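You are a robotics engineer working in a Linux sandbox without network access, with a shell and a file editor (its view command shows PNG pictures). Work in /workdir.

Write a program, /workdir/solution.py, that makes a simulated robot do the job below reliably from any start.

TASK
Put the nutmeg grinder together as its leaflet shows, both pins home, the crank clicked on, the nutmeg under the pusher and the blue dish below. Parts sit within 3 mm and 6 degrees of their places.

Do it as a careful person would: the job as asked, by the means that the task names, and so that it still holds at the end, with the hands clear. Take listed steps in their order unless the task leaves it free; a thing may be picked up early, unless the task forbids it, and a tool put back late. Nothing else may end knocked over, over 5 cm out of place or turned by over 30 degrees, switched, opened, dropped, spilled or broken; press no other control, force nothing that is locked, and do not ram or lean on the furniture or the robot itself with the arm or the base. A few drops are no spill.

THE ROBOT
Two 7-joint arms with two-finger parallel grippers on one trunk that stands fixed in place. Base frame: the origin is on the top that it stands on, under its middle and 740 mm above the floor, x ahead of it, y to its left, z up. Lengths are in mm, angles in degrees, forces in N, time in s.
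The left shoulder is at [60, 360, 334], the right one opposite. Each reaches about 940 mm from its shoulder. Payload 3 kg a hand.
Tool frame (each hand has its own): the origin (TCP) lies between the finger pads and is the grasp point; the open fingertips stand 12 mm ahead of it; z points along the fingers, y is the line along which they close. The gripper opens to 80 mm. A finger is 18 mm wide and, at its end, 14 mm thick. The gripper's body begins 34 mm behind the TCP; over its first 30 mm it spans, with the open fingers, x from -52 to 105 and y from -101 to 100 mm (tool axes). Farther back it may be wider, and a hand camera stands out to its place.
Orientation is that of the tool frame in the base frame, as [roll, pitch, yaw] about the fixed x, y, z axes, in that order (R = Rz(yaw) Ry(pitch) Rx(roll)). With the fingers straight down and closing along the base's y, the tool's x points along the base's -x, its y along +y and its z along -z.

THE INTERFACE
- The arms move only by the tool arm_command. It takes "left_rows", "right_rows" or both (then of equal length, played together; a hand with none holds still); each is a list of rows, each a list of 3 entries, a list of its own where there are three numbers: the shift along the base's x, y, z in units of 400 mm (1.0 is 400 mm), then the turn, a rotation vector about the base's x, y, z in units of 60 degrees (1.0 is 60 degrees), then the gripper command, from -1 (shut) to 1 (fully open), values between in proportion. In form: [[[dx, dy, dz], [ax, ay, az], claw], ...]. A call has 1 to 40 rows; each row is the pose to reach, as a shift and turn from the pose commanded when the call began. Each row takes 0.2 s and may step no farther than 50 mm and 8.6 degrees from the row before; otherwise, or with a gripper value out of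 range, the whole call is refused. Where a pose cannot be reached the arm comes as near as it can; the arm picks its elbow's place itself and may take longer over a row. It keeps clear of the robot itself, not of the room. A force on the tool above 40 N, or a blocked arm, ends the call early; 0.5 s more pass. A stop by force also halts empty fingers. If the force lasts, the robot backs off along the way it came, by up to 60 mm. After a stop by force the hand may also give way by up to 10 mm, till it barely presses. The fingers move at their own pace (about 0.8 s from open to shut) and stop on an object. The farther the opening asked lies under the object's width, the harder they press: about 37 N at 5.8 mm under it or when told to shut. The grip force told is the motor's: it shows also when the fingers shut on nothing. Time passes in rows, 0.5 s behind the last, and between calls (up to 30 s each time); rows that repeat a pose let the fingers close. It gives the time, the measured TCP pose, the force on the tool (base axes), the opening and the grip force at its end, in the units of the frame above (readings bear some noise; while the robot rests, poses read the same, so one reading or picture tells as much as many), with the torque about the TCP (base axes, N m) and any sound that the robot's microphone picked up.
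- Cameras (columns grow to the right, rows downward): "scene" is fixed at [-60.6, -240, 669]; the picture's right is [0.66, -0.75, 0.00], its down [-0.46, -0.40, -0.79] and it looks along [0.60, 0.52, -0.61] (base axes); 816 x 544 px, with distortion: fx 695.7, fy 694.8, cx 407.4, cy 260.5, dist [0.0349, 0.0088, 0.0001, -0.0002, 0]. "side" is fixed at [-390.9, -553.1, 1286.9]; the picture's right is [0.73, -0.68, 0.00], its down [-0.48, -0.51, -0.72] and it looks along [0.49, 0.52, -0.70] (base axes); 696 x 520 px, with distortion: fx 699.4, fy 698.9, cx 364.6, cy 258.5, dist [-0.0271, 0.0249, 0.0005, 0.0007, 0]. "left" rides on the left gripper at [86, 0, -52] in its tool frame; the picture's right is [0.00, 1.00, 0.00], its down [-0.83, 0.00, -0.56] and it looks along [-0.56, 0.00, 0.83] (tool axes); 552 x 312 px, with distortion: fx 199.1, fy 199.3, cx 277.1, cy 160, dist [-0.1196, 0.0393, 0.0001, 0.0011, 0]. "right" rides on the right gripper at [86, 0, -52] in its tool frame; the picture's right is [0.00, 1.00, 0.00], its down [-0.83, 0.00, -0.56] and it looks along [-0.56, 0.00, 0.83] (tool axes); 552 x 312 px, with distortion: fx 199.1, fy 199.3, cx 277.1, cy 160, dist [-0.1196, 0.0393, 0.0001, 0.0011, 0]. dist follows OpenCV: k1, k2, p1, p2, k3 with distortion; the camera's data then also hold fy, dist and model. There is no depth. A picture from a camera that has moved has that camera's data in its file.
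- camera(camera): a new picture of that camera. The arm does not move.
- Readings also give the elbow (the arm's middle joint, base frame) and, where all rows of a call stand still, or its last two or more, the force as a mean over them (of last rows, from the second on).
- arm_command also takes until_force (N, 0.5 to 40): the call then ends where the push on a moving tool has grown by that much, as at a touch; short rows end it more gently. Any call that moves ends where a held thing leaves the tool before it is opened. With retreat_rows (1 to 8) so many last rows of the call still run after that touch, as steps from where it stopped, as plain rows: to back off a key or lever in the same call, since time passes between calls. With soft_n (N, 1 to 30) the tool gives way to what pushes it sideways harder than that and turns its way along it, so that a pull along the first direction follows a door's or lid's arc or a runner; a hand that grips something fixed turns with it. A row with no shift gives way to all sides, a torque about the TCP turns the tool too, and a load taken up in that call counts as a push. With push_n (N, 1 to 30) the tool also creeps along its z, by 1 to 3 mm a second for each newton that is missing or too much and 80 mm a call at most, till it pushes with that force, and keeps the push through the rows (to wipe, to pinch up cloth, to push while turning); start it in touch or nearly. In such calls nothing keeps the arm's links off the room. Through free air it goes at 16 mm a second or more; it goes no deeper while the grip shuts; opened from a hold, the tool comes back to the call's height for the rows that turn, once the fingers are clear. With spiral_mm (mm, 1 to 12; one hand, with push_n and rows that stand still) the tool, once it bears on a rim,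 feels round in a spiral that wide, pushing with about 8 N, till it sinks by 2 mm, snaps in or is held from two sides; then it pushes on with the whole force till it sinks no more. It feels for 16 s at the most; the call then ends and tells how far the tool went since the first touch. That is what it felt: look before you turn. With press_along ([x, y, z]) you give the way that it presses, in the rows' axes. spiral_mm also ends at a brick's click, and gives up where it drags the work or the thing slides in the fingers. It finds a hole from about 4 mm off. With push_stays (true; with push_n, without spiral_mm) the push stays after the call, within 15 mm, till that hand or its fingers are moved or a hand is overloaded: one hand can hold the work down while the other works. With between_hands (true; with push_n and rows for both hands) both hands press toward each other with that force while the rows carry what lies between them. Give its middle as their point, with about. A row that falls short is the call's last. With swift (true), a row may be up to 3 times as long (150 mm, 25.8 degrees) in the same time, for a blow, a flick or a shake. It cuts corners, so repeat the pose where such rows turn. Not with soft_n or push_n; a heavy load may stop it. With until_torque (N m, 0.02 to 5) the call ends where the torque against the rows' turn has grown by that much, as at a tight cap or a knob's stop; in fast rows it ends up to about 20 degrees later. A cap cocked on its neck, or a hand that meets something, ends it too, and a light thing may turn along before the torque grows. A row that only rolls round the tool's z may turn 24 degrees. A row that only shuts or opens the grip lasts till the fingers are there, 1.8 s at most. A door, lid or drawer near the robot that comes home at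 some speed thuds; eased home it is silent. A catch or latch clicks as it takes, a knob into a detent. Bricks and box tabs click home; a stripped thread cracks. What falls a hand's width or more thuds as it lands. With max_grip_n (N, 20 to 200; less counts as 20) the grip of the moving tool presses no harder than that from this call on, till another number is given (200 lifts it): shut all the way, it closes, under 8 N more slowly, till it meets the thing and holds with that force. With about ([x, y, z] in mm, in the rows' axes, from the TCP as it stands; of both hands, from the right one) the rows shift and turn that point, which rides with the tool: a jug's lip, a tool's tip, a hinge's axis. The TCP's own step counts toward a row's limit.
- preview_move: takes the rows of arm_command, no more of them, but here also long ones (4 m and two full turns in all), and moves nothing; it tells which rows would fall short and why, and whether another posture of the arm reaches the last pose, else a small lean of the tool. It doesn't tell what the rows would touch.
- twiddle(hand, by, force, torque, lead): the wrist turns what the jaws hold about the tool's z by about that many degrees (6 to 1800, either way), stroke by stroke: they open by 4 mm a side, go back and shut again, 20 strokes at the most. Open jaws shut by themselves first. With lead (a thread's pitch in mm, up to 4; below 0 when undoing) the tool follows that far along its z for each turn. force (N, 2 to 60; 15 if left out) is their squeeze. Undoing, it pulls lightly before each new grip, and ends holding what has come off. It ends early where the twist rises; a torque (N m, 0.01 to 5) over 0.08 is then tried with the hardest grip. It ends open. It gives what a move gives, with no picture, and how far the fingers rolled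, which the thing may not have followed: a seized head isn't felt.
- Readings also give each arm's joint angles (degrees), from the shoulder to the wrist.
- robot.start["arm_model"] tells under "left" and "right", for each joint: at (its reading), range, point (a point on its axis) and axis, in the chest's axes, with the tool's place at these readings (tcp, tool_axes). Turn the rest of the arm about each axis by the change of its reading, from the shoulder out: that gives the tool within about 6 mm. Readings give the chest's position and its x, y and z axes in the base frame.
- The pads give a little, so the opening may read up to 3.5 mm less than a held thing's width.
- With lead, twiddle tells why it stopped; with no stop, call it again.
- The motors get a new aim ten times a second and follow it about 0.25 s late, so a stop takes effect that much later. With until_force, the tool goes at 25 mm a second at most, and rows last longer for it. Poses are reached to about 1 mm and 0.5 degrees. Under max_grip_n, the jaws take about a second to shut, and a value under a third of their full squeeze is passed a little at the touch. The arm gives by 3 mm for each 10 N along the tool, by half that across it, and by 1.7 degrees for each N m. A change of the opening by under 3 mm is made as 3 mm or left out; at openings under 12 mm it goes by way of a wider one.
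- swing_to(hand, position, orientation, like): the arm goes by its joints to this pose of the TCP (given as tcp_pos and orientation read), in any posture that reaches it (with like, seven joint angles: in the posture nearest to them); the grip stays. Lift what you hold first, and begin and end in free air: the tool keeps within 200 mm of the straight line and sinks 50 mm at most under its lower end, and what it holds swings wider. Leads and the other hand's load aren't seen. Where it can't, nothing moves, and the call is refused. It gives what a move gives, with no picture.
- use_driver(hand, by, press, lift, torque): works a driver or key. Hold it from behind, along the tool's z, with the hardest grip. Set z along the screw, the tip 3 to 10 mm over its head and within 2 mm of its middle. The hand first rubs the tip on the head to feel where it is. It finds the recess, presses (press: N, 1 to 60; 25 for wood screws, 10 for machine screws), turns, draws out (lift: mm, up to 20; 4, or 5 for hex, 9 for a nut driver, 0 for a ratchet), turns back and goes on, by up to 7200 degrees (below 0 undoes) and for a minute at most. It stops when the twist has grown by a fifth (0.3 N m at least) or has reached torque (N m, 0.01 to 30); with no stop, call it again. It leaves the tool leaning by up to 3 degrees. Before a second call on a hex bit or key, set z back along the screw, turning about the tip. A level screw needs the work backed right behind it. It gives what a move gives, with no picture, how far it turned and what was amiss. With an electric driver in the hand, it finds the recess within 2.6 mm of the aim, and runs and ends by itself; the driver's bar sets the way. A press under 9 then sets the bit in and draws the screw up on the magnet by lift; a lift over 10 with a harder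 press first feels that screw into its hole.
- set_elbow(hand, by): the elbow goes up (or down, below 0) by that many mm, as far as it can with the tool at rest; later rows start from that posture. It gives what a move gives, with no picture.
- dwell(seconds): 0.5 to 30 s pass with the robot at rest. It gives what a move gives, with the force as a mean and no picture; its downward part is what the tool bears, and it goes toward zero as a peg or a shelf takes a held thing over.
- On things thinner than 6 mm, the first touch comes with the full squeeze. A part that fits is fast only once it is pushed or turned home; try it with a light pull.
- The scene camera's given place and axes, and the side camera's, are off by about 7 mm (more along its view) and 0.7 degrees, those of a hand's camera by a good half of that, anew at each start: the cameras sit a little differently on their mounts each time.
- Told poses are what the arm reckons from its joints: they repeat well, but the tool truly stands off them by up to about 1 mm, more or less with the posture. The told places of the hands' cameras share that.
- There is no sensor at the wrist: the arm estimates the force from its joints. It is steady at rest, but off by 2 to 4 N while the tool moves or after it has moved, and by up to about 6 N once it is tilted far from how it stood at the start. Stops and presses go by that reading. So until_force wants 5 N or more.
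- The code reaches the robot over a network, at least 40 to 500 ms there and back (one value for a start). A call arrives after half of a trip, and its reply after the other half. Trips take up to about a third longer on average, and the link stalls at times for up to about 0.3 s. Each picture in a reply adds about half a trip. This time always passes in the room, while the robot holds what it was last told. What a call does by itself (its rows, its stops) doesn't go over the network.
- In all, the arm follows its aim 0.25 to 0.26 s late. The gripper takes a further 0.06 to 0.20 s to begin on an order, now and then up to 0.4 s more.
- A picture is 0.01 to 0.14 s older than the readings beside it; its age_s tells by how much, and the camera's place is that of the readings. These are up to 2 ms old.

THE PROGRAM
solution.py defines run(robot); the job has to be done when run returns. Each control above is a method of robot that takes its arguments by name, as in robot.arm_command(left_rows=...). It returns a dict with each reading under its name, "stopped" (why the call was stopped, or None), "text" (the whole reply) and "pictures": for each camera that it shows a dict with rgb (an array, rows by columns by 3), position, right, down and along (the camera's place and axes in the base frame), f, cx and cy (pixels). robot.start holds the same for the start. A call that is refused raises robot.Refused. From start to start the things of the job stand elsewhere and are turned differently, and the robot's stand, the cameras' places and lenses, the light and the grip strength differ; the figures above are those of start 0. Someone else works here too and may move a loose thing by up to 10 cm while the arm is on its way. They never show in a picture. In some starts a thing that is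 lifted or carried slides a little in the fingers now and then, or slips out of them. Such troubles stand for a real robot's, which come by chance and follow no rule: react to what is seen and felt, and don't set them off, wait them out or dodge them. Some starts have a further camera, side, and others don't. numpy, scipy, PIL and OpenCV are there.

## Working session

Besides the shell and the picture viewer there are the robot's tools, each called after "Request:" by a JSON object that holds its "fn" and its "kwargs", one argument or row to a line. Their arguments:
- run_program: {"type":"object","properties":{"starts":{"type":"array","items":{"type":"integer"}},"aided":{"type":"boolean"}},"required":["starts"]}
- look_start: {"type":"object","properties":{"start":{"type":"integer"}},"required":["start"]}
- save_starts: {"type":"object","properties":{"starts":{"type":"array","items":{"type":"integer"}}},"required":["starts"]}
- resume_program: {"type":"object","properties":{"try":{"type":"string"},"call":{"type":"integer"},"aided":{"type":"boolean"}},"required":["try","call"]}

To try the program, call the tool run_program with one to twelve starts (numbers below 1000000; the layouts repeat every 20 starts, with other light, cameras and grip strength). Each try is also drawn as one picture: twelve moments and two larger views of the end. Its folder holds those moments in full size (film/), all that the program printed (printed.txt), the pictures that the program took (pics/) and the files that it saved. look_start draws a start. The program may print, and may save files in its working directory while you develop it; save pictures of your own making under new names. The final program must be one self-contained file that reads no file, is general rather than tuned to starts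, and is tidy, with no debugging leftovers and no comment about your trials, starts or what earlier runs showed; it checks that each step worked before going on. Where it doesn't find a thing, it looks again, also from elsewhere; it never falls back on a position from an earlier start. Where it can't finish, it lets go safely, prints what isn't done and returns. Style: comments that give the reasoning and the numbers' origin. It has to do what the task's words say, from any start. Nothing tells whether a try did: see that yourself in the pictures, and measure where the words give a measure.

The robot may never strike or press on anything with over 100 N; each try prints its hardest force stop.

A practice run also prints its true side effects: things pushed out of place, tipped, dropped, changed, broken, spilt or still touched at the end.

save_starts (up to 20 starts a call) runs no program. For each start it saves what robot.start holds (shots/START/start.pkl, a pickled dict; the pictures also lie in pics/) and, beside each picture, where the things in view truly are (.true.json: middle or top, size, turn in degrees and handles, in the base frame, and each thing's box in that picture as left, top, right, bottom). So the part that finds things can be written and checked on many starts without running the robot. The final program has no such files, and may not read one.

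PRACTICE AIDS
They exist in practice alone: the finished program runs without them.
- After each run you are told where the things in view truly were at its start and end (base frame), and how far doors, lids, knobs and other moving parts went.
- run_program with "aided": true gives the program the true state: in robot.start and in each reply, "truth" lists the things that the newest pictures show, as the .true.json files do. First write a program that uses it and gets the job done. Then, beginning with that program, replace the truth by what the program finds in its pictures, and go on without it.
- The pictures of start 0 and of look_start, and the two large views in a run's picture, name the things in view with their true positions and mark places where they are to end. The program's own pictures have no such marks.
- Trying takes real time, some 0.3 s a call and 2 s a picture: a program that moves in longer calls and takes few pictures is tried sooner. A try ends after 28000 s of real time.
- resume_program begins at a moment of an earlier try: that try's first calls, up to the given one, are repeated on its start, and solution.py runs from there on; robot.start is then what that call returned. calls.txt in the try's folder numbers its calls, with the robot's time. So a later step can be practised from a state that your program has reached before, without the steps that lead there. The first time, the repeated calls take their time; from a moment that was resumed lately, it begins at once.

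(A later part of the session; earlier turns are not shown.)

```bash
cd /workdir && cat src/c_kin.py src/d_space.py src/e_vision.py
```

```text
# ---------------------------------------------------------------------------
# Arm kinematics
# ---------------------------------------------------------------------------

# Link lengths as robot.start["arm_model"] gives them: shoulder to elbow, the elbow's offset, elbow to
# wrist, the wrist's offset, and from there to the TCP.
UPPER, CRANKED, FORE, WRIST, TOOL = 316.0, 82.5, 384.0, 88.0, 207.0
JOINT_ROOM = 2.0        # degrees that every planned pose keeps from the joints' ends
LINK_A, LINK_B = np.hypot(UPPER, CRANKED), np.hypot(FORE, CRANKED)


class Chain:
    """One arm's joints. Poses are planned with joint 3 at zero, which is the posture with the elbow on top."""

    def __init__(self, start, hand):
        model = start["arm_model"][hand]
        self.shoulder = np.array(start["chest position"]) + model["point"][0]
        self.limits = np.array(model["range"], float)
        # The two arms are mirror images: their rolling joints count the opposite way.
        self.sign = float(np.sign(model["axis"][0][2]))

    def frames(self, q):
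        """Frames of elbow, wrist (before and after its bend) and tool for a stack of joint readings."""
        q = np.asarray(q, float)
        s = self.sign
        elbow = (pose(self.shoulder) @ RZ(s * q[..., 0]) @ RY(q[..., 1]) @ RZ(s * q[..., 2])
                 @ TR(CRANKED, 0, UPPER))
        fore = elbow @ RY(q[..., 3]) @ TR(-CRANKED, 0, FORE) @ RZ(s * q[..., 4])
        wrist = fore @ RY(q[..., 5])
        tool = wrist @ TR(-WRIST, 0, TOOL) @ RZ(s * q[..., 6])
        return elbow, fore, wrist, tool

    def solve(self, T, swivel=0):
        """Joint readings for a stack of tool poses, and the degrees left to the nearest joint's end. `swivel`
        turns the elbow aside, about the line from shoulder to wrist.

        Joint 7 is swept: each value fixes the wrist point, and so the forearm. Where the wrist's
        bending axis stands square to that forearm, the chain closes."""
        T = np.asarray(T, float).reshape(-1, 4, 4)
        sweep = np.linspace(*self.limits[6], 42)
        miss = self._close(T[:, None], sweep[None], swivel)[1]
        i, j = np.nonzero(miss[:, :-1] * miss[:, 1:] <= 0)
        q7 = sweep[j] + (sweep[1] - sweep[0]) * miss[i, j] / (miss[i, j] - miss[i, j + 1] + 1e-12)
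        q = self._close(T[i], q7, swivel)[0]
        # The elbow is straight at 27 degrees (its two offsets), which ends the reach before its limit does.
        room = np.minimum(np.minimum(q - self.limits[:, 0], self.limits[:, 1] - q).min(1), q[:, 3] - 35)
        if not swivel:      # by rows alone, the arm would not roll its forearm over and bend its wrist backward
            room = np.minimum.reduce([room, 125 - np.abs(q[:, 4]), q[:, 5] - 5])
        room = np.nan_to_num(room, nan=-99.0)
        rank = np.minimum(room - JOINT_ROOM * bool(swivel), 0) * 100 - np.abs(q[:, 4])
        best, left = np.zeros((len(T), 7)), np.full(len(T), -99.0)
        order = np.argsort(np.nan_to_num(rank, nan=-1e9))
        best[i[order]], left[i[order]] = q[order], room[order]
        return best, left

    def _close(self, T, q7, swivel):
        a = np.radians(self.sign * q7)[..., None]
        z = T[..., :3, 2] + 0 * a
        x = T[..., :3, 0] * np.cos(a) - T[..., :3, 1] * np.sin(a)
        y = T[..., :3, 1] * np.cos(a) + T[..., :3, 0] * np.sin(a)
        w = T[..., :3, 3] - TOOL * z + WRIST * x - self.shoulder
        d = np.linalg.norm(w, axis=-1)
        with np.errstate(invalid="ignore"):
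            lift = np.arccos((d * d + LINK_A ** 2 - LINK_B ** 2) / (2 * d * LINK_A))
            bend = np.arccos((d * d - LINK_A ** 2 - LINK_B ** 2) / (2 * LINK_A * LINK_B))
        q1, q3 = np.arctan2(w[..., 1], w[..., 0]), 0 * d
        q2 = np.arccos(w[..., 2] / d) - lift - np.arctan2(CRANKED, UPPER)
        q4 = bend + np.arctan2(CRANKED, UPPER) + np.arctan2(CRANKED, FORE)
        upper, fore = (np.stack([np.sin(b) * np.cos(q1), np.sin(b) * np.sin(q1), np.cos(b)], -1) for b in (q2, q2 + q4))
        side = np.stack([-np.sin(q1), np.cos(q1), 0 * q1], -1)
        if swivel:
            axis, b = unit(w), np.radians(swivel)
            upper, fore, side = (v + np.cross(axis, v * np.sin(b) + np.cross(axis, v) * (1 - np.cos(b))) for v in (upper, fore, side))
            # The upper arm may count as leaning forward or back; the way that needs less of joint 1 is taken.
            ahead = np.where(upper[..., :1] < 0, -1, 1)
            level = unit(np.cross(UP, upper)) * ahead
            q1, q2 = np.arctan2(-level[..., 0], level[..., 1]), ahead[..., 0] * np.arccos(upper[..., 2])
            q3 = angle_about(upper, level, side)
        s = self.sign
        q = np.degrees(np.stack([s * q1, q2, s * q3, q4, s * angle_about(fore, side, y), angle_about(y, fore, z), 0 * d], -1))
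        q[..., 6] = q7
        return q, (fore * y).sum(-1)


# ---------------------------------------------------------------------------
# Clearance: the moving arm is a set of balls, what it may hit a set of blocks and cylinders
# ---------------------------------------------------------------------------


def skin(low, high, step, margin):
    """Balls of radius `margin` all over a block's surface."""
    axes = [np.linspace(a, b, int(np.ceil(abs(b - a) / step)) + 1) for a, b in zip(low, high)]
    P = np.stack(np.meshgrid(*axes), -1).reshape(-1, 3)
    P = P[(np.isclose(P, low) | np.isclose(P, high)).any(1)]
    return np.c_[P, np.full(len(P), margin)]


def rod(a, b, radius, n):
    return np.c_[np.linspace(a, b, n), np.full(n, radius)]


def placed(T, balls):
    """Balls as they lie at each pose of a stack."""
    out = np.empty(T.shape[:-2] + balls.T.shape, np.float32)
    out[..., :3, :], out[..., 3, :] = T[..., :3, :3] @ balls.T[:3] + T[..., :3, 3:], balls.T[3]
    return np.swapaxes(out, -1, -2)


# The gripper's body narrows toward the fingers; the camera stands out on its +x side and a plug on its
# -x side. Each keeps 4 mm of air.
HAND = np.vstack([skin((-22, -101, -60), (22, 101, -34), 13, 4), rod((0, -78, -78), (0, 78, -78), 37, 9),
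                  skin((-52, -16, -100), (-30, 16, -44), 14, 4),
                  skin((64, -21, -72), (105, 21, -34), 14, 4), rod((30, 0, -95), (70, 0, -65), 16, 4),
                  rod((0, 0, -120), (0, 0, -150), 52, 2), rod((30, 30, -135), (-30, 30, -135), 50, 3),
                  rod((30, -30, -135), (-30, -30, -135), 50, 3)])
WRIST_LINK = np.vstack([rod((-WRIST, 0, 50), (-WRIST, 0, -35), 58, 3), rod((-WRIST, 0, 0), (0, 0, 0), 62, 3)])
FOREARM = np.vstack([rod((0, 0, -270), (0, 0, 0), 68, 6), rod((0, -65, -90), (0, -65, 0), 55, 3),
                     rod((0, 65, -90), (0, 65, 0), 55, 3)])
ELBOW = np.vstack([rod((0, -50, 0), (0, 50, 0), 72, 3), rod((-CRANKED, 0, -150), (-CRANKED, 0, -60), 70, 2)])
SHOULDER = np.vstack([rod((0, -55, 0), (0, 55, 0), 68, 3), rod((0, 0, 60), (0, 0, 110), 68, 2)])


@lru_cache(maxsize=200)
def finger_balls(width):
    """Fingers are 18 mm wide and 14 mm thick at the tip, and thicker toward the body."""
    half = np.vstack([skin((-9, width / 2, -8), (9, width / 2 + 14, 12), 7, 1),
                      skin((-10, width / 2 + 4, -34), (10, width / 2 + 24, -18), 10, 1.5)])
    return np.vstack([half, half * [1, -1, 1, 1]])


def load_balls(name, T):
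    """A carried part, T being its pose in the tool frame."""
    return np.vstack([placed(T @ S, skin(-half, half, 14, 1)) for S, half, _ in SHAPES[name].solids])


def solids_of(places, but=()):
    return [(T @ S, half, is_round) for name, T in places.items() if name not in but
            for S, half, is_round in SHAPES[name].solids]


def distance(balls, solids, far=40.0, table=True):
    """The least distance (`far` at most) from each set of balls in a stack to the solids and the table."""
    balls = np.ascontiguousarray(np.swapaxes(balls, 1, 2))
    P, radius = balls[:, :3], balls[:, 3:]
    low, high = (P - radius).min(2), (P + radius).max(2)
    least = np.minimum(low[:, 2], far) if table else np.full(len(balls), float(far))
    if solids:
        T, half = (np.array([solid[k] for solid in solids], np.float32) for k in (0, 1))
        extent = (np.abs(T[:, :3, :3]) @ half[..., None])[..., 0] + far
        near = ((low[:, None] < T[:, :3, 3] + extent) & (high[:, None] > T[:, :3, 3] - extent)).all(2)
        for k in np.nonzero(near.any(0))[0]:
            i = near[:, k]
            x, y, z = np.abs(T[k, :3, :3].T @ (P[i] - T[k, :3, 3:])).swapaxes(0, 1)
            if solids[k][2]:
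                x, y = np.sqrt(x * x + y * y), 0 * y
            x, y, z = x - half[k, 0], y - half[k, 1], z - half[k, 2]
            inside = np.minimum(np.maximum(np.maximum(x, y), z), 0)
            outside = np.sqrt(np.maximum(x, 0) ** 2 + np.maximum(y, 0) ** 2 + np.maximum(z, 0) ** 2)
            least[i] = np.minimum(least[i], (outside + inside - radius[i, 0]).min(1))
    return least.astype(float)


# ---------------------------------------------------------------------------
# Seeing: the parts' edges are drawn into pictures, and poses are moved till they lie on the edges there
# ---------------------------------------------------------------------------


def hidden(P, tri):
    """Which points lie over 1 mm behind one of the triangles; both are given in the camera's frame."""
    a, b, c = tri[:, 0], tri[:, 1], tri[:, 2]
    n = np.cross(b - a, c - a)
    depth = (n * a).sum(1)
    a, b, c, n, depth = (v[depth < 0] for v in (a, b, c, n, depth))
    Q = P - unit(P)
    inside = (Q @ np.cross(a, b).T <= 0) & (Q @ np.cross(b, c).T <= 0) & (Q @ np.cross(c, a).T <= 0)
    return (inside & (Q @ n.T < depth)).any(1)


def facing(edges, eye):
    """Which edge points may show from an eye in their own frame: those on the outline, and sharp ones."""
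    sight = unit(eye - edges[:, :3])
    one, two = (edges[:, 6:9] * sight).sum(1), (edges[:, 9:12] * sight).sum(1)
    return ((one > 0) != (two > 0)) | ((edges[:, 12] > 0) & (np.maximum(one, two) > 0.1))


class Mount:
    """How far a camera sits off its told place, and how well that is known."""

    def __init__(self, mm=4.0, degrees=0.5):    # a hand camera's errors as the robot's description gives them
        self.fix = np.zeros(6)
        self.kept = np.zeros(6)
        self.weight = self.at_first = np.diag(1 / np.array([mm, mm, 2 * mm, degrees, degrees, degrees]) ** 2)

    def forget(self):
        """Makes ready for a fit to the same pictures again, which must not count twice."""
        self.kept, self.weight = np.zeros(6), self.at_first


class View:
    """A hand's picture with its camera, the tool's pose, the fingers' opening and what they hold."""

    def __init__(self, picture, mount, tool, width, load=()):
        axes = np.stack([picture["right"], picture["down"], picture["along"]], 1)
        self.told = pose(picture["position"], Rotation.from_matrix(axes).as_matrix())
        self.mount, self.tool, self.width = mount, tool, width
        self.own = np.zeros(6)      # what this picture alone is off by, as the arm is in this posture
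        self.f = np.array([picture["f"], picture.get("fy", picture["f"])])
        self.c = np.array([picture["cx"], picture["cy"]])
        self.dist = np.array(picture.get("dist", np.zeros(5)), float)
        self.rgb = np.asarray(picture["rgb"])
        self.size = np.array(self.rgb.shape[1::-1])
        self.image = cv2.GaussianBlur(self.rgb.astype(np.float32), (0, 0), 0.6)
        self.fingers = [(finger_shape(width), tool)]
        # What rides with the hand must not be mistaken for things in the room, so a margin round it is left out.
        self.free = np.pad(np.ones(self.size[::-1] - 4, np.uint8), 2)
        for shape, T in [*self.fingers, *load]:
            for corners in self.pixels(apply(inv(self.T) @ T, shape.tri)):
                cv2.fillConvexPoly(self.free, corners.astype(np.int32), 0)
        self.free = cv2.erode(self.free, np.ones((11, 11)))

    @property
    def T(self):
        return self.told @ twist(self.mount.fix + self.own)

    def pixels(self, Q):
        """Where points in the camera's frame lie in the picture."""
        z = np.maximum(Q[..., 2], 1e-3)
        x, y = np.clip(Q[..., 0] / z, -3, 3), np.clip(Q[..., 1] / z, -3, 3)
        k1, k2, p1, p2, k3 = self.dist
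        r2 = x * x + y * y
        g = 1 + r2 * (k1 + r2 * (k2 + r2 * k3))
        return np.stack([x * g + 2 * p1 * x * y + p2 * (r2 + 2 * x * x),
                         y * g + p1 * (r2 + 2 * y * y) + 2 * p2 * x * y], -1) * self.f + self.c

    def outline(self, shape, T, others=(), held=False):
        """The edge points of a shape that show: in its frame, in the picture, and the way across each."""
        to_camera = inv(self.T)
        C, e = to_camera @ T, shape.edges
        Q = apply(C, e[:, :3])
        uv = self.pixels(Q)
        inside = (Q[:, 2] > 20) & (uv > 3).all(1) & (uv < self.size - 4).all(1)
        i = np.nonzero(inside & facing(e, inv(C)[:3, 3]))[0]
        i = i[held | (self.free[uv[i, 1].astype(int), uv[i, 0].astype(int)] > 0)]
        for other, S in [(shape, T), *self.fingers, *others]:
            if len(i):
                tri = apply(to_camera @ S, other.tri)
                corners = self.pixels(tri.reshape(-1, 3))
                k = ((uv[i] > corners.min(0) - 3) & (uv[i] < corners.max(0) + 3)).all(1)
                if k.any():
                    k[k] = hidden(Q[i[k]], tri)
                    i = i[~k]
        along = unit(self.pixels(Q[i] + 0.5 * e[i, 3:6] @ C[:3, :3].T) - uv[i])
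        return e[i, :3], uv[i], np.c_[-along[:, 1], along[:, 0]]

    def profiles(self, uv, across, span):
        """The colour's change across each edge point, every half pixel: as it is, and evened for brightness."""
        steps = np.arange(-span - 0.5, span + 0.51, 0.5)
        colour = 0
        for aside in (-1, 0, 1):
            X = (uv + aside * across[:, ::-1] * [1, -1])[:, None] + across[:, None] * steps[:, None]
            X = X.astype(np.float32)
            colour = colour + cv2.remap(self.image, X[..., 0], X[..., 1], cv2.INTER_CUBIC,
                                        borderMode=cv2.BORDER_REPLICATE) / 3
        raw = np.linalg.norm(colour[:, 2:] - colour[:, :-2], axis=2)
        return steps[1:-1], raw, raw * np.sqrt(100 / (np.abs(colour[:, 1:-1]).mean(2) + 10))

    def match(self, uv, across, reach, near):
        """How far the picture's edge lies from each point, and the weight of that finding.

        Single points would snap to the wrong one of two close edges, so the whole outline first votes
        on a common shift of up to `reach` pixels; each point then takes the edge `near` that."""
        steps, raw, strength = self.profiles(uv, across, reach + 2 * near + 0.5)
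        rows, voted = np.arange(len(uv)), np.zeros(len(uv))
        if reach:
            shifts = np.mgrid[-reach:reach + 0.1:0.5, -reach:reach + 0.1:0.5].reshape(2, -1)
            shifts = shifts[:, np.hypot(*shifts) <= reach]
            at = np.rint((across @ shifts - steps[0]) * 2).astype(int)
            votes = (strength / (strength + 10))[rows[:, None], at].sum(0)
            voted = across @ shifts[:, (votes * (1 - 0.1 * (np.hypot(*shifts) / reach) ** 2)).argmax()]
        before, top, after = raw[:, :-2], raw[:, 1:-1], raw[:, 2:]
        steps, strength = steps[1:-1], strength[:, 1:-1]
        peak = (top > before) & (top >= after) & (strength > 2)
        j = (peak * np.minimum(strength, 25) ** 0.7 * np.exp(-0.5 * ((steps - voted[:, None]) / near) ** 2)).argmax(1)
        before, top, after, peak, strength = (v[rows, j] for v in (before, top, after, peak, strength))
        offset = steps[j] + 0.25 * (before - after) / np.minimum(before - 2 * top + after, -1e-6)
        weight = peak * strength / (strength + 6) / (1 + ((offset - voted) / near) ** 2) ** 2
        return np.where(peak, offset, 0), weight


class Body:
    """Parts that move as one in a fit. `sigma` tells how far (mm, degrees) it may lie from T along and
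    about the axes of `axes`; 0 fixes it. With `held`, poses are given in the tool frame."""

    def __init__(self, parts, T, sigma, axes=EYE4, held=False):
        self.parts, self.start, self.axes, self.held = parts, T, axes, held
        self.weight = 1 / np.maximum(np.array(sigma, float), 1e-4) ** 2
        self.move = np.zeros(6)
        self.score, self.points, self.spread = 0.0, 0, np.array(sigma, float)

    @property
    def T(self):
        return self.start @ self.axes @ twist(self.move) @ inv(self.axes)

    def seen_from(self, view):
        return view.tool @ self.T if self.held else self.T


# Errors of neighbouring edge points go together, so each counts as if it were 1.5 pixels unsure.
PIXEL_WEIGHT = 1 / 1.5 ** 2
# From posture to posture the told tool pose is off by some tenths of a mm.
POSTURE_WEIGHT = 1 / np.array([0.25, 0.25, 0.25, 0.05, 0.05, 0.05]) ** 2
FINE = ((0, 1.5), (0, 1.0), (0, 1.0))


def fit(bodies, views, reaches=(4, 2), screens=(), learn=False):
    """Moves bodies, and camera mounts as far as they are unsure, till the edges agree (Gauss-Newton).

    `screens` are further things that may hide them. With `learn`, the mounts keep what was found."""
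    mounts = list({id(v.mount): v.mount for v in views}.values())
    items = bodies + mounts + views
    at = {id(item): np.arange(6) + 6 * k for k, item in enumerate(items)}
    for reach, near in [(r, 1.5) for r in reaches] + list(FINE):
        H, g = np.zeros((6 * len(items),) * 2), np.zeros(6 * len(items))
        for body in bodies:
            body.score, body.points = 0.0, 0
        for view in views:
            shown = [(body, SHAPES[name], body.seen_from(view) @ S) for body in bodies for name, S in body.parts]
            for body in bodies:
                found = [(T, *view.outline(shape, T, [s[1:] for s in shown if s[2] is not T] + list(screens), body.held))
                         for owner, shape, T in shown if owner is body]
                if sum(len(f[1]) for f in found) < 8:
                    continue
                W = np.vstack([apply(T, P) for T, P, _, _ in found])
                uv, across = np.vstack([f[2] for f in found]), np.vstack([f[3] for f in found])
                offset, weight = view.match(uv, across, reach, near)
                body.score += weight.sum()
                body.points += len(weight)
                camera, frame = view.T, body.seen_from(view) @ body.axes
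                Q = apply(inv(camera), W)
                G = np.stack([((view.pixels(Q + 0.01 * d) - uv) * across).sum(1) / 0.01 for d in np.eye(3)], 1)
                by_camera = -np.c_[G, np.radians(np.cross(Q, G))]
                G = G @ camera[:3, :3].T @ frame[:3, :3]
                by_body = np.c_[G, np.radians(np.cross(apply(inv(frame), W), G))]
                J = np.c_[by_body, by_camera, by_camera]
                k = np.r_[at[id(body)], at[id(view.mount)], at[id(view)]]
                H[np.ix_(k, k)] += J.T @ (J * weight[:, None]) * PIXEL_WEIGHT
                g[k] += J.T @ (weight * offset) * PIXEL_WEIGHT
        priors = ([(np.diag(b.weight), b.move) for b in bodies] + [(m.weight, m.fix - m.kept) for m in mounts]
                  + [(np.diag(POSTURE_WEIGHT), v.own) for v in views])
        for item, (weight, value) in zip(items, priors):
            H[np.ix_(at[id(item)], at[id(item)])] += weight
            g[at[id(item)]] -= weight @ value
        unsure = np.linalg.inv(H)
        step = unsure @ g
        for item, value in zip(items, [b.move for b in bodies] + [m.fix for m in mounts] + [v.own for v in views]):
            value += step[at[id(item)]]
    for body in bodies:
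        body.score /= max(body.points, 1)
        body.spread = np.sqrt(np.diag(unsure)[at[id(body)]])
    for mount in mounts:
        if learn:
            mount.kept, mount.weight = mount.fix.copy(), np.linalg.inv(unsure[np.ix_(at[id(mount)], at[id(mount)])])
        mount.fix = mount.kept.copy()
    for view in views:
        view.own[:] = 0
```

```bash
cd /workdir && cat src/f_find.py src/g_arm.py
```

```text
# ---------------------------------------------------------------------------
# Finding: pictures are laid onto level slices over the table, where a part's edges agree at their height
# ---------------------------------------------------------------------------

CELL, LEVEL = 2.5, 5.0      # mm across and up; a picture from 350 mm has 1.8 mm a pixel


def tints(image):
    """How red, blue, dark grey, pale and brown each pixel is, from 0 to 1. Ratios hold in any light; wood, which
    is nearest to red, has more green than blue."""
    r, g, b = np.moveaxis(image, -1, 0)
    total = r + g + b + 30
    grey = (0.13 - np.abs(r - b) / total) / 0.05
    return np.clip([((r - 2 * g + b) / total - 0.05) / 0.1, ((b - r) / total - 0.03) / 0.08,
                    np.minimum(grey, (450 - total) / 100), np.minimum(grey + 0.5, (total - 300) / 100),
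                    ((r - b) / total - 0.06) / 0.06], 0, 1)


RED, BLUE, DARK, PALE, BROWN = range(5)
# Points inside a part, with the colour that is seen there from any side.
PAINT = {
    "base": [(DARK, x, y, 14) for x in (-55, 0, 55) for y in (-35, 35)],
    "pin": [(RED, 0, 0, -11)],
    "drum": [(RED, 23 * np.cos(a), 23 * np.sin(a), 2) for a in range(6)],
    "crank": [(RED, 0, 0, 11), (DARK, 55.5, 0, -14)],
    "chute": [(RED, x, y, 21) for x in (-14, 14) for y in (-14, 14)],
    "nutmeg": [(BROWN, x, y, 13) for x in (-2, 2) for y in (-2, 2)],
    "dish": [(BLUE, x, y, 10) for x in (-12, 12) for y in (-12, 12)],
    "leaflet": [(PALE, x, 6, 15) for x in range(-195, 196, 30)],
}


class Slices:
    """What some views show of a patch of the table, slice by slice.

    An edge is a complex number whose angle is twice the edge's: so its two sides count alike, while
    edges that cross, as in clutter, cancel. `slack` (mm) widens the edges for cameras that are unsure."""

    def __init__(self, views, low, high, slack):
        self.views, self.low, self.slack, self.done = views, np.array(low, float), slack, {}
        self.grid = np.stack(np.meshgrid(np.arange(low[0], high[0], CELL), np.arange(low[1], high[1], CELL), [0.0]),
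                             -1)[:, :, 0]

    def __getitem__(self, level):
        if level not in self.done:
            edges, colours, count = 0, 0, 0.5       # half a blank view, so that one view alone counts less
            for view in self.views:
                Q = apply(inv(view.T), self.grid + UP * level * LEVEL)
                u, v = np.moveaxis(view.pixels(Q).astype(np.float32), -1, 0)
                image = cv2.remap(view.image, u, v, cv2.INTER_LINEAR, borderMode=cv2.BORDER_REPLICATE)
                seen = cv2.remap(view.free, u, v, cv2.INTER_NEAREST) * (Q[..., 2] > 20)
                slope = (cv2.Sobel(image, -1, 1, 0) + 1j * cv2.Sobel(image, -1, 0, 1)) / 8
                edge = (slope * slope).sum(2) * 100 / (image.mean(2) + 10)
                size = np.sqrt(np.abs(edge)) + 1e-6
                edges, colours, count = edges + seen * edge / size / (size + 8), colours + seen * tints(image), count + seen
            layers = np.stack([edges.real, edges.imag, *colours]) / count
            self.done[level] = [cv2.GaussianBlur(a.astype(np.float32), (0, 0), self.slack / CELL) for a in layers]
        return self.done[level]

    def gather(self, terms):
        """For each place of a thing, the weighted sum of layers at points that go with it."""
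        total = np.zeros(self.grid.shape[:2], np.float32)
        rows, columns = total.shape
        for layer, weight, (x, y, z) in terms:
            i, j = int(round(y / CELL)), int(round(x / CELL))
            if abs(i) < rows and abs(j) < columns:
                part = total[max(-i, 0):rows - max(i, 0), max(-j, 0):columns - max(j, 0)]
                part += weight * self[int(round(z / LEVEL))][layer][max(i, 0):rows + min(i, 0), max(j, 0):columns + min(j, 0)]
        return total

    def guesses(self, name, lying, period, count, taken):
        """The likeliest poses of a part that rests as `lying` does; it looks the same every `period` degrees."""
        shape, eye = SHAPES[name], TR(0, 0, 400) @ RX(180)
        C = inv(eye) @ lying
        e = shape.edges[facing(shape.edges, inv(C)[:3, 3])]
        e = e[~hidden(apply(C, e[:, :3]), apply(C, shape.tri))]
        P, d = apply(lying, e[:, :3]), e[:, 3:6] @ lying[:3, :3].T
        keep = np.nonzero((np.abs(d[:, 2]) < 0.9) & (P[:, 2] < 100))[0]
        keep = np.random.default_rng(0).permutation(keep)[:90]
        P, across = P[keep], -unit(d[keep, :2]).view(complex)[:, 0] ** 2
        paint = np.array(PAINT.get(name.strip("12"), np.zeros((0, 4))))
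        # From one turn to the next, the farthest point goes by two cells.
        yaws = np.linspace(0, period, int(np.radians(period) * np.hypot(*P.T[:2]).max() / (2 * CELL)) + 1, False)
        best, best_yaw = np.full(self.grid.shape[:2], -1.0), np.zeros(self.grid.shape[:2])
        for yaw in yaws:
            Q, w = apply(RZ(yaw), P), across * np.exp(2j * np.radians(yaw)) / len(P)
            score = self.gather([(0, float(a.real), p) for a, p in zip(w, Q)] + [(1, float(a.imag), p) for a, p in zip(w, Q)])
            if len(paint):
                spots = apply(RZ(yaw) @ lying, paint[:, 1:])
                score *= self.gather([(2 + int(c), 1 / len(paint), p) for c, p in zip(paint[:, 0], spots)])
            best_yaw[score > best] = yaw
            best = np.maximum(best, score)
        i, j = np.nonzero((best >= cv2.dilate(best, np.ones((7, 7)))) & (best > 0.05))
        order = np.argsort(-best[i, j])[:60]
        found = [(best[i[k], j[k]], pose(self.grid[i[k], j[k]]) @ RZ(best_yaw[i[k], j[k]]) @ lying) for k in order]
        # Two things cannot fill the same room.
        points = np.vstack([shape.edges[::5, :3]] + [S[:3, 3] for S, _, _ in shape.solids])
        points = np.c_[points, np.zeros(len(points))]
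        return [(score, T) for score, T in found if distance(placed(T[None], points), taken)[0] > -5][:count]


def on_side(height, length):
    """A part with its z level, along y, and its middle over the origin."""
    return TR(0, 0, height) @ RX(-90) @ TR(0, 0, -length / 2)


# How each part can rest on the table, the way it is laid out first, and the degrees after which it looks
# the same again. Pins and drum come on the rest.
LYING = {
    "base": [(EYE4, 360)], "leaflet": [(EYE4, 360)],
    "dish": [(EYE4, 1)],
    "chute": [(EYE4, 90), (on_side(18, 42), 180)],
    "crank": [(on_side(14, 0) @ RZ(a) @ TR(-28, 0, 0), 360) for a in (180, 0)],
    "housing": [(EYE4, 360)] + [(on_side(h, 93) @ RZ(a), 360) for h, a in ((28, 0), (28, 180), (25, 90), (29, 270))],
    "pin1": [(on_side(19, 27), 360), (on_side(9, 27), 360)],
    "pin2": [(on_side(19, 27), 360), (on_side(9, 27), 360)],
    "drum": [(on_side(39, 88) @ RZ(90), 360), (on_side(24, 88) @ RZ(90), 360), (EYE4, 1)],
    "column": [(EYE4, 90), (on_side(15, 80), 180)],
    "pusher": [(EYE4, 90), (on_side(14, 60), 360)],
    "nutmeg": [(EYE4, 1)],
}
# Share of an outline that lies on edges: a part that is there gets 0.42 to 0.8, clutter mostly under 0.35.
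SURE, LIKELY, ABSENT = 0.46, 0.38, 0.3


def others(places, *names):
    return [(SHAPES[name], T) for name, T in places.items() if name not in names]


def resting(name, T, mm, degrees, loose=0.0):
    """A part that may have slid on what it rests on; a `loose` one may also lie higher or aslant."""
    middle = apply(T, SHAPES[name].tri.mean((0, 1)))
    yaw = 0 if name in ("dish", "nutmeg") else degrees
    return Body([(name, EYE4)], T, (mm, mm, loose, 2 * loose, 2 * loose, yaw), axes=inv(T) @ pose(middle))


def painted(name, T, views, screens):
    """How much of its colour shows where a part would be at T, from 0 to 1. A third of the points may lie behind
    the part's other faces."""
    shares = []
    for view in views:
        to_camera = inv(view.T)
        for colour, *point in PAINT.get(name.rstrip("12"), ()):
            Q = apply(to_camera @ T, [point])
            u, v = np.clip(view.pixels(Q)[0], 0, view.size - 1).astype(int)
            if view.free[v, u] and not any(hidden(Q, apply(to_camera @ S, shape.tri))[0] for shape, S in screens):
                shares.append(tints(view.image[v, u])[colour])
    return min(1.5 * sum(shares) / max(len(shares), 1), 1.0)


def hole_contrast(T, views, screens):
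    """How much darker than their faces the column's pin holes look, if it stands at T."""
    spots = np.array([[x, 0, z] for x, z in ((0, 0), (1, 0), (-1, 0), (0, 1), (0, -1), (7, 0), (-7, 0), (0, 7), (0, -7))])
    total, weights = 0.0, 0.01
    for view in views:
        to_camera = inv(view.T)
        for side in (1, -1):
            for z in (12.7, 66.8):
                Q = apply(to_camera @ T, spots + [0, side * 14.8, z])
                squarely = -side * unit(Q[0]) @ (to_camera @ T)[:3, 1]
                u, v = np.clip(view.pixels(Q), 0, view.size - 1).T.astype(np.float32)
                if (squarely > 0.2 and view.free[v.astype(int), u.astype(int)].all()
                        and not any(hidden(Q[:1], apply(to_camera @ S, shape.tri))[0] for shape, S in screens)):
                    grey = cv2.remap(view.image, u[None], v[None], cv2.INTER_LINEAR)[0].mean(1)
                    weight = squarely * (200 / Q[0, 2]) ** 2
                    total, weights = total + weight * (1 - grey[:5].mean() / grey[5:].mean()), weights + weight
    return total / weights


def fitted(name, T, views, screens, mm, loose=0.0):
    """A resting part fitted from about T. What its outline hardly tells is settled by trying each way:
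    where the housing's mouth is, and which of the column's faces have the holes."""
    upright = abs(T[2, 2]) > 0.9
    bodies = [resting(name, T @ RZ(a), mm, 8, loose) for a in range(0, 360, 90 if name == "housing" and upright else 360)]
    for body in bodies:
        fit([body], views, (mm * 200 / np.mean([gap(view.T, T)[0] for view in views]) // 0.5 * 0.5 + 1,), screens)
    body = max(bodies, key=lambda body: body.score)
    if name == "column" and hole_contrast(body.T @ RZ(90), views, screens) > hole_contrast(body.T, views, screens) + 0.03:
        body.start, body.axes = body.start @ RZ(90), RZ(-90) @ body.axes
    return body


def find(name, slices, places, anyhow=False):
    """The pose of a part in the slices, or None. `places` are the other things; with `anyhow` it may have
    fallen over."""
    views, screens = slices.views, others(places, name)
    taken = solids_of(places, but=[name, "rest"] if name in ("pin1", "pin2", "drum") else [name])
    guesses = [guess for lying, period in LYING[name][:None if anyhow else 1]
               for guess in slices.guesses(name, lying, period, 12, taken)]
    best = None
    for k, (_, T) in enumerate(sorted(guesses, key=lambda guess: -guess[0])):
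        body = fitted(name, T, views, screens, 2 * slices.slack + 1, 2 * anyhow)
        if body.points > 30 and body.score > (best.score if best else LIKELY):
            best = body
        if best and best.score > SURE and k >= 4 * anyhow:
            break
    return best and best.T


def rest_under(places):
    """The rest is wood on wood and shows badly, but at first the pins and the drum lie on it: their middles
    at (-65, -15), (-15, -15) and (60, 0)."""
    pins = (apply(places["pin1"], [0, 0, 13.5]) + apply(places["pin2"], [0, 0, 13.5])) / 2
    x, y, _ = apply(places["drum"], [0, 0, 44])
    return TR(x, y, 0) @ RZ(np.degrees(np.arctan2(y - pins[1], x - pins[0]) - np.arctan2(15, 100))) @ TR(-60, 0, 0)


# ---------------------------------------------------------------------------
# Moving an arm
# ---------------------------------------------------------------------------


SLIDE = 20.0    # mm that a part may slide before it leaves the fingers: the length of their pads


class Trouble(Exception):
    """A step did not work; the text says what was seen or felt."""


class Arm:
    def __init__(self, job, hand, parking):
        self.job, self.robot, self.hand = job, job.robot, hand
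        self.chain = Chain(self.robot.start, hand)
        self.mount = Mount()
        self.opening = 80.0                 # what the fingers were last told
        self.load, self.grip = None, None   # the part in the hand, and its pose in the tool frame
        self.taken, self.held_width = None, 0.0     # that pose and the opening when it was gripped
        self.source = None                  # where it lay before
        self.marks, self.slid = None, False     # its edges in the last picture, and whether they have ever moved
        self.daring = 0.0                   # how much of the margins a plan may use up
        self.swivels = (0,)                 # how far aside a plan may turn the elbow to take a part
        self.swivel = 0                     # how far aside it is now
        self.parking, self.parked = parking, self.chain.solve(parking)[0][0]
        self.other = None
        self.barred = []                    # poses that looked reachable, but are not

    def read(self, what):
        return np.array(self.job.reply[self.hand + "_" + what], float)

    @property
    def T(self):
        return pose(self.read("tcp_pos"), Rotation.from_euler("xyz", self.read("orientation"), degrees=True).as_matrix())

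    @property
    def width(self):
        return float(self.read("width"))

    def force(self):
        key = "mean force" if self.hand + "_mean force" in self.job.reply else "ft_force"
        return self.read(key)

    def as_rows(self, poses):
        """Rows through poses. They count from the pose as it reads, so a steady sag drops out."""
        now = self.T
        return {self.hand + "_rows": [[((T[:3, 3] - now[:3, 3]) / 400).tolist(), (untwist(T @ inv(now))[3:] / 60).tolist(),
                                       self.opening / 40 - 1] for T in poses]}

    def rows(self, poses, opening=None, **options):
        self.opening = self.opening if opening is None else float(np.clip(opening, 0, 80))
        return self.job.call("arm_command", **self.as_rows(poses), **options)

    def step(self, shift):
        """Rows for a small shift. Under load they must count from the pose as commanded, not as it reads."""
        return {self.hand + "_rows": [[(np.asarray(shift) / 400).tolist(), [0, 0, 0], self.opening / 40 - 1]] * 3}

    def check_load(self):
        if self.load and (self.width < self.held_width - 6 or "left the tool" in str(self.job.reply["stopped"])):
            name, self.load = self.load, None
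            self.job.places[name] = self.T @ self.grip
            self.job.lost.add(name)
            raise Trouble(f"the {name} slipped out of the fingers")

    def load_balls(self):
        """The part in the hand. One that has slid may hang lower."""
        if self.load:
            lower = inv(self.T) @ shifted(self.T @ self.grip, -UP * SLIDE)
            return np.vstack([load_balls(self.load, T) for T in [self.grip] + [lower] * self.slid])
        return None

    def follow(self, poses, opening=None):
        """Runs through poses in free air, and makes sure that it got there."""
        while poses:
            now = self.T
            # The arm shares a turn of the hand out among its joints, so its elbow is seen to every 70 degrees.
            n = next((k for k, T in enumerate(poses[:38]) if k and gap(now, T)[1] > 70), min(len(poses), 38))
            piece, poses = poses[:n], poses[n:]
            reply = self.rows(line(now, piece[0], 45, 8) + piece[1:], opening)
            self.check_load()
            if reply["stopped"] or gap(self.T, piece[-1])[0] > 8:
                self.barred.append((poses or piece)[-1])
                raise Trouble(f"the {self.hand} arm did not get where it was sent ({reply['stopped'] or 'out of reach'})")
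            self.tidy_elbow()

    def move(self, T, step=20.0, opening=None):
        self.follow(line(self.T, T, step), opening)

    def settle(self, T):
        """Takes out what a move left of its error."""
        for _ in range(2):
            mm, degrees = gap(self.T, T)
            if mm > 0.25 or degrees > 0.15:
                self.rows(line(self.T, T, 5) + [T])

    def fingers(self, opening, **options):
        self.rows([self.T] * 2, opening, **options)
        for _ in range(4):
            before = self.width
            self.rows([self.T])
            if abs(self.width - before) < 0.3:
                break

    def push(self, way, length, force, step=1.5):
        """Goes up to `length` along `way` till the push has grown by `force`; tells whether it touched."""
        now = self.T
        reply = self.rows(line(now, shifted(now, way * length), max(step, length / 38)), until_force=force)
        self.check_load()
        return bool(reply["stopped"])

    def reach_in(self, T):
        """Feels its way along the fingers to T; tells whether it got there. In some postures the force reading
        jumps while the arm moves, so only a second stop at the same place counts."""
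        left = (T - self.T)[:3, 3] @ T[:3, 2]
        while left > 4 and self.push(T[:3, 2], left - 3, 12, 4):
            before, left = left, (T - self.T)[:3, 3] @ T[:3, 2]
            dbg("   stop", round(left, 1), self.force().round(1))
            if before - left < 1.5:
                return False
        self.settle(T)
        return True

    def tidy_elbow(self):
        """The arm lets its elbow drift aside; the plans, and the room to the wall, count on it on top."""
        q, room = self.chain.solve(self.T)
        if not self.swivel and room[0] > 0 and np.linalg.norm(self.chain.frames(q[0])[0][:3, 3] - self.read("elbow")) > 35:
            self.job.call("set_elbow", hand=self.hand, by=100)

    def reaches(self, T):
        """Asks the robot, which keeps a wider berth of itself in places, whether a pose can be had."""
        self.other.park()
        first, last = self.chain.solve([self.T, T])[0]
        way = list(self.chain.frames(np.linspace(first, last, 8)[1:-1])[3]) + [T]
        if "no clear posture" in self.job.call("preview_move", **self.as_rows(way))["text"]:
            self.barred.append(T)
            dbg("  barred", self.hand, fmt(T))
            return False
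        return True

    def look(self):
        reply = self.job.call("camera", camera=self.hand)
        dbg_look(self, reply)
        load = [(SHAPES[self.load], self.T @ self.grip)] if self.load else []
        return View(reply["pictures"][self.hand], self.mount, self.T, self.width, load)

    def links(self, q):
        elbow, fore, wrist, _ = self.chain.frames(q)
        shoulder = elbow @ TR(-CRANKED, 0, -UPPER) @ RZ(-self.chain.sign * q[..., 2])
        return np.concatenate([placed(shoulder, SHOULDER), placed(elbow, ELBOW), placed(fore, FOREARM),
                               placed(wrist, WRIST_LINK)], -2)

    def pedestals(self):
        """Both arms' fixed feet and the camera mast between them, as they measure in the pictures, with the
        berth that the robot keeps of them."""
        feet = [(pose(arm.chain.shoulder * [1, 1, 0] + [0, 0, z]), np.array([r, r, h]), True)
                for arm, radius in ((self, 78), (self.other, 87)) for r, z, h in ((90, 30, 30), (radius, 200, 200))]
        between = (self.chain.shoulder + self.other.chain.shoulder) / 2
        return feet + [(pose(between), np.array([60, 60, 600]), True)]

    def as_solids(self, q=None):
        """This arm as something that the other may hit."""
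        q = self.read("joint angles") if q is None else q
        tool = self.chain.frames(q)[3]
        balls = [(pose(b[:3]), np.full(3, b[3]), True) for b in self.links(q)]
        return balls + [(tool @ TR(0, 0, -80), np.array([32, 104, 46]), False),
                        (tool @ TR(70, 0, -65), np.array([38, 22, 32]), False),
                        (tool @ TR(0, 0, -11), np.array([11, 60, 23]), False),
                        (tool @ TR(0, 0, -140), np.array([75, 75, 30]), True)]

    def hand_clearance(self, tool, width, solids, extra=None, far=40.0, fingers=1.0):
        """Air (mm, beyond the margins) between the hand at each pose and the solids. That at the fingers
        counts `fingers` times."""
        hand = HAND if extra is None else np.vstack([HAND, extra])
        return np.minimum(distance(placed(tool, hand), solids + self.pedestals(), far),
                          fingers * distance(placed(tool, finger_balls(width)), solids, far / fingers))

    def clearance(self, q, width, solids, extra=None, far=40.0, fingers=1.0):
        """The same for the whole arm in each posture."""
        return np.minimum(self.hand_clearance(self.chain.frames(q)[3], width, solids, extra, far, fingers),
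                          distance(self.links(q), solids, far))

    def can_be_at(self, T, load=True):
        """Whether the arm reaches a pose, and touches nothing there (with its load, if that counts)."""
        q, room = self.chain.solve(T)
        solids = solids_of(self.job.places, but=[self.load]) + self.other.as_solids()
        return room[0] > 0 and self.clearance(q, self.width, solids, self.load_balls() if load else None)[0] > -3

    def way_to(self, T, opening=None, swivel=0):
        """Postures that lead to T and keep clear of all that is known, straight in the joints if that will do."""
        solids = solids_of(self.job.places, but=[self.load]) + self.other.as_solids()
        width = self.width if self.load or opening is None else max(self.width, opening)
        load = self.load_balls()
        (first,), (room,) = self.chain.solve(self.T)
        if self.swivel or room < -10:
            first = self.read("joint angles")
        (last,), (room,) = self.chain.solve(T, swivel)
        ends = self.clearance(np.array([first, last]), width, solids, load)

        def postures(way):
            return np.vstack([np.linspace(a, b, int(np.abs(b - a).max() / 2.5) + 2)[1:] for a, b in zip(way, way[1:])])

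        def is_clear(q, air):
            # Near its ends, a way needs no more air than they have themselves.
            P = self.chain.frames(np.vstack([first, q]))[3][:, :3, 3]
            wanted = np.minimum.reduce([np.full(len(q), air),
                                        ends[0] - 1 + air / 100 * np.linalg.norm(P[1:] - P[0], axis=1),
                                        ends[1] - 1 + air / 100 * np.linalg.norm(P[1:] - P[-1], axis=1)])
            return all((self.clearance(q[k::4], width, solids, load, air + 1) >= wanted[k::4]).all()
                       for k in (2, 0, 1, 3) if len(q) > k)

        for air, tries in ((15, 30), (8, 120), (3, 300), (1, 0)) if room > 0 and ends[1] > -3 else ():
            for q in map(postures, self.ways(first, last, swivel, tries)):
                if is_clear(q, air):
                    dbg("   way", self.hand, air, len(q)) if air < 15 else None
                    return q
        return None

    def go(self, way, T, opening=None, swivel=0):
        """Goes through postures to T. Rows leave the posture to the arm, so to and from an odd one it goes by its
        joints, 15 degrees at a time."""
        poses = list(self.chain.frames(way)[3][:-1]) + [T]
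        if not (swivel or self.swivel):
            return self.follow(thinned(self.T, poses, 25 if self.load else 40), opening)
        self.swivel = swivel or self.swivel
        self.rows([self.T], opening)
        for q, S in list(zip(way, poses))[::-6][::-1]:
            reply = self.job.call("swing_to", hand=self.hand, position=S[:3, 3].tolist(), like=q.tolist(),
                                  orientation=Rotation.from_matrix(S[:3, :3]).as_euler("xyz", degrees=True).tolist())
            dbg("   swing", q.round(), (self.read("joint angles") - q).round(), np.round(gap(self.T, S), 1), reply["time"])
            self.check_load()
            if reply["stopped"] or np.abs(self.read("joint angles") - q)[3:].max() > 25:
                raise Trouble(f"the {self.hand} arm did not get into its posture")
        self.swivel = swivel

    def travel(self, T, opening=None, swivel=0):
        way = self.way_to(T, opening, swivel)
        if way is None:
            self.barred.append(T)
            raise Trouble(f"the {self.hand} arm finds no clear way")
        self.go(way, T, opening, swivel)

    def look_from(self, poses):
        """A list with one picture, from the first of the poses that can be got to; or an empty one."""
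        self.other.park()
        for T in poses:
            way = self.way_to(T, 80) if self.can_be_at(T) else None
            if way is not None:
                self.go(way, T, None if self.load else 80)
                return [self.look()]
        return []

    def come_over(self, T):
        """Brings the load to a pose or, if there is room, so far above it that a slide on the way does no harm."""
        self.other.park()
        high = shifted(T, UP * SLIDE)
        self.travel(high if self.can_be_at(high) else T)

    def park(self):
        if gap(self.T, self.parking)[0] > 20:
            self.travel(self.parking)

    def ways(self, first, last, swivel, tries):
        """Ways in the joints: the straight one, then over the top, then by random postures; short ones first."""
        def exits(q, swivel):
            T = self.chain.frames(q)[3]
            poses = [shifted(T @ TR(0, 0, -back), UP * up) for up in ((15, 30, 45, 90) if swivel else (50, 110, 180))
                     for back in (0, 50)]
            found, room = self.chain.solve(poses, swivel)
            lifts = [[]] + [[p] for p, r in zip(found, room) if r > JOINT_ROOM and np.abs(p - q).max() < 60]
            # From a corner close to its foot, the arm may first have to swing round that as it is.
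            return lifts + [way + [[q, *way][-1] + a * np.eye(7)[0]] for way in lifts for a in (50, 75, -50) if swivel]

        yield from sorted(([first] + a + b[::-1] + [last] for a in exits(first, self.swivel) for b in exits(last, swivel)),
                          key=lambda way: np.abs(np.diff(way, axis=0)[:, :6]).max(1).sum() + len(way))
        dice = np.random.default_rng(tries)
        for k in range(tries):
            # Leaning the upper arm back and opening the elbow lifts the hand and hardly tilts it.
            spread, lift = np.array([1, 1, 0, 1, 1, 1, 2]) * (4 + 25 * k / tries), np.array([0, -12, 0, 0, 0, 12, 0])
            vias = [first + (last - first) * t + dice.normal(size=7) * spread + lift for t in np.sort(dice.random(1 + k % 2))]
            yield [first, *np.clip(vias, self.chain.limits[:, 0] + JOINT_ROOM, self.chain.limits[:, 1] - JOINT_ROOM), last]


def thinned(start, poses, step):
    """As few of the poses as keep each row within `step` mm and 7 degrees."""
    kept = [start]
    for before, T in zip([start] + poses, poses):
        mm, degrees = gap(kept[-1], T)
        if (mm > step or degrees > 7) and before is not kept[-1]:
            kept += line(kept[-1], before, step, 7)
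    return kept[1:] + line(kept[-1], poses[-1], step, 7)
```

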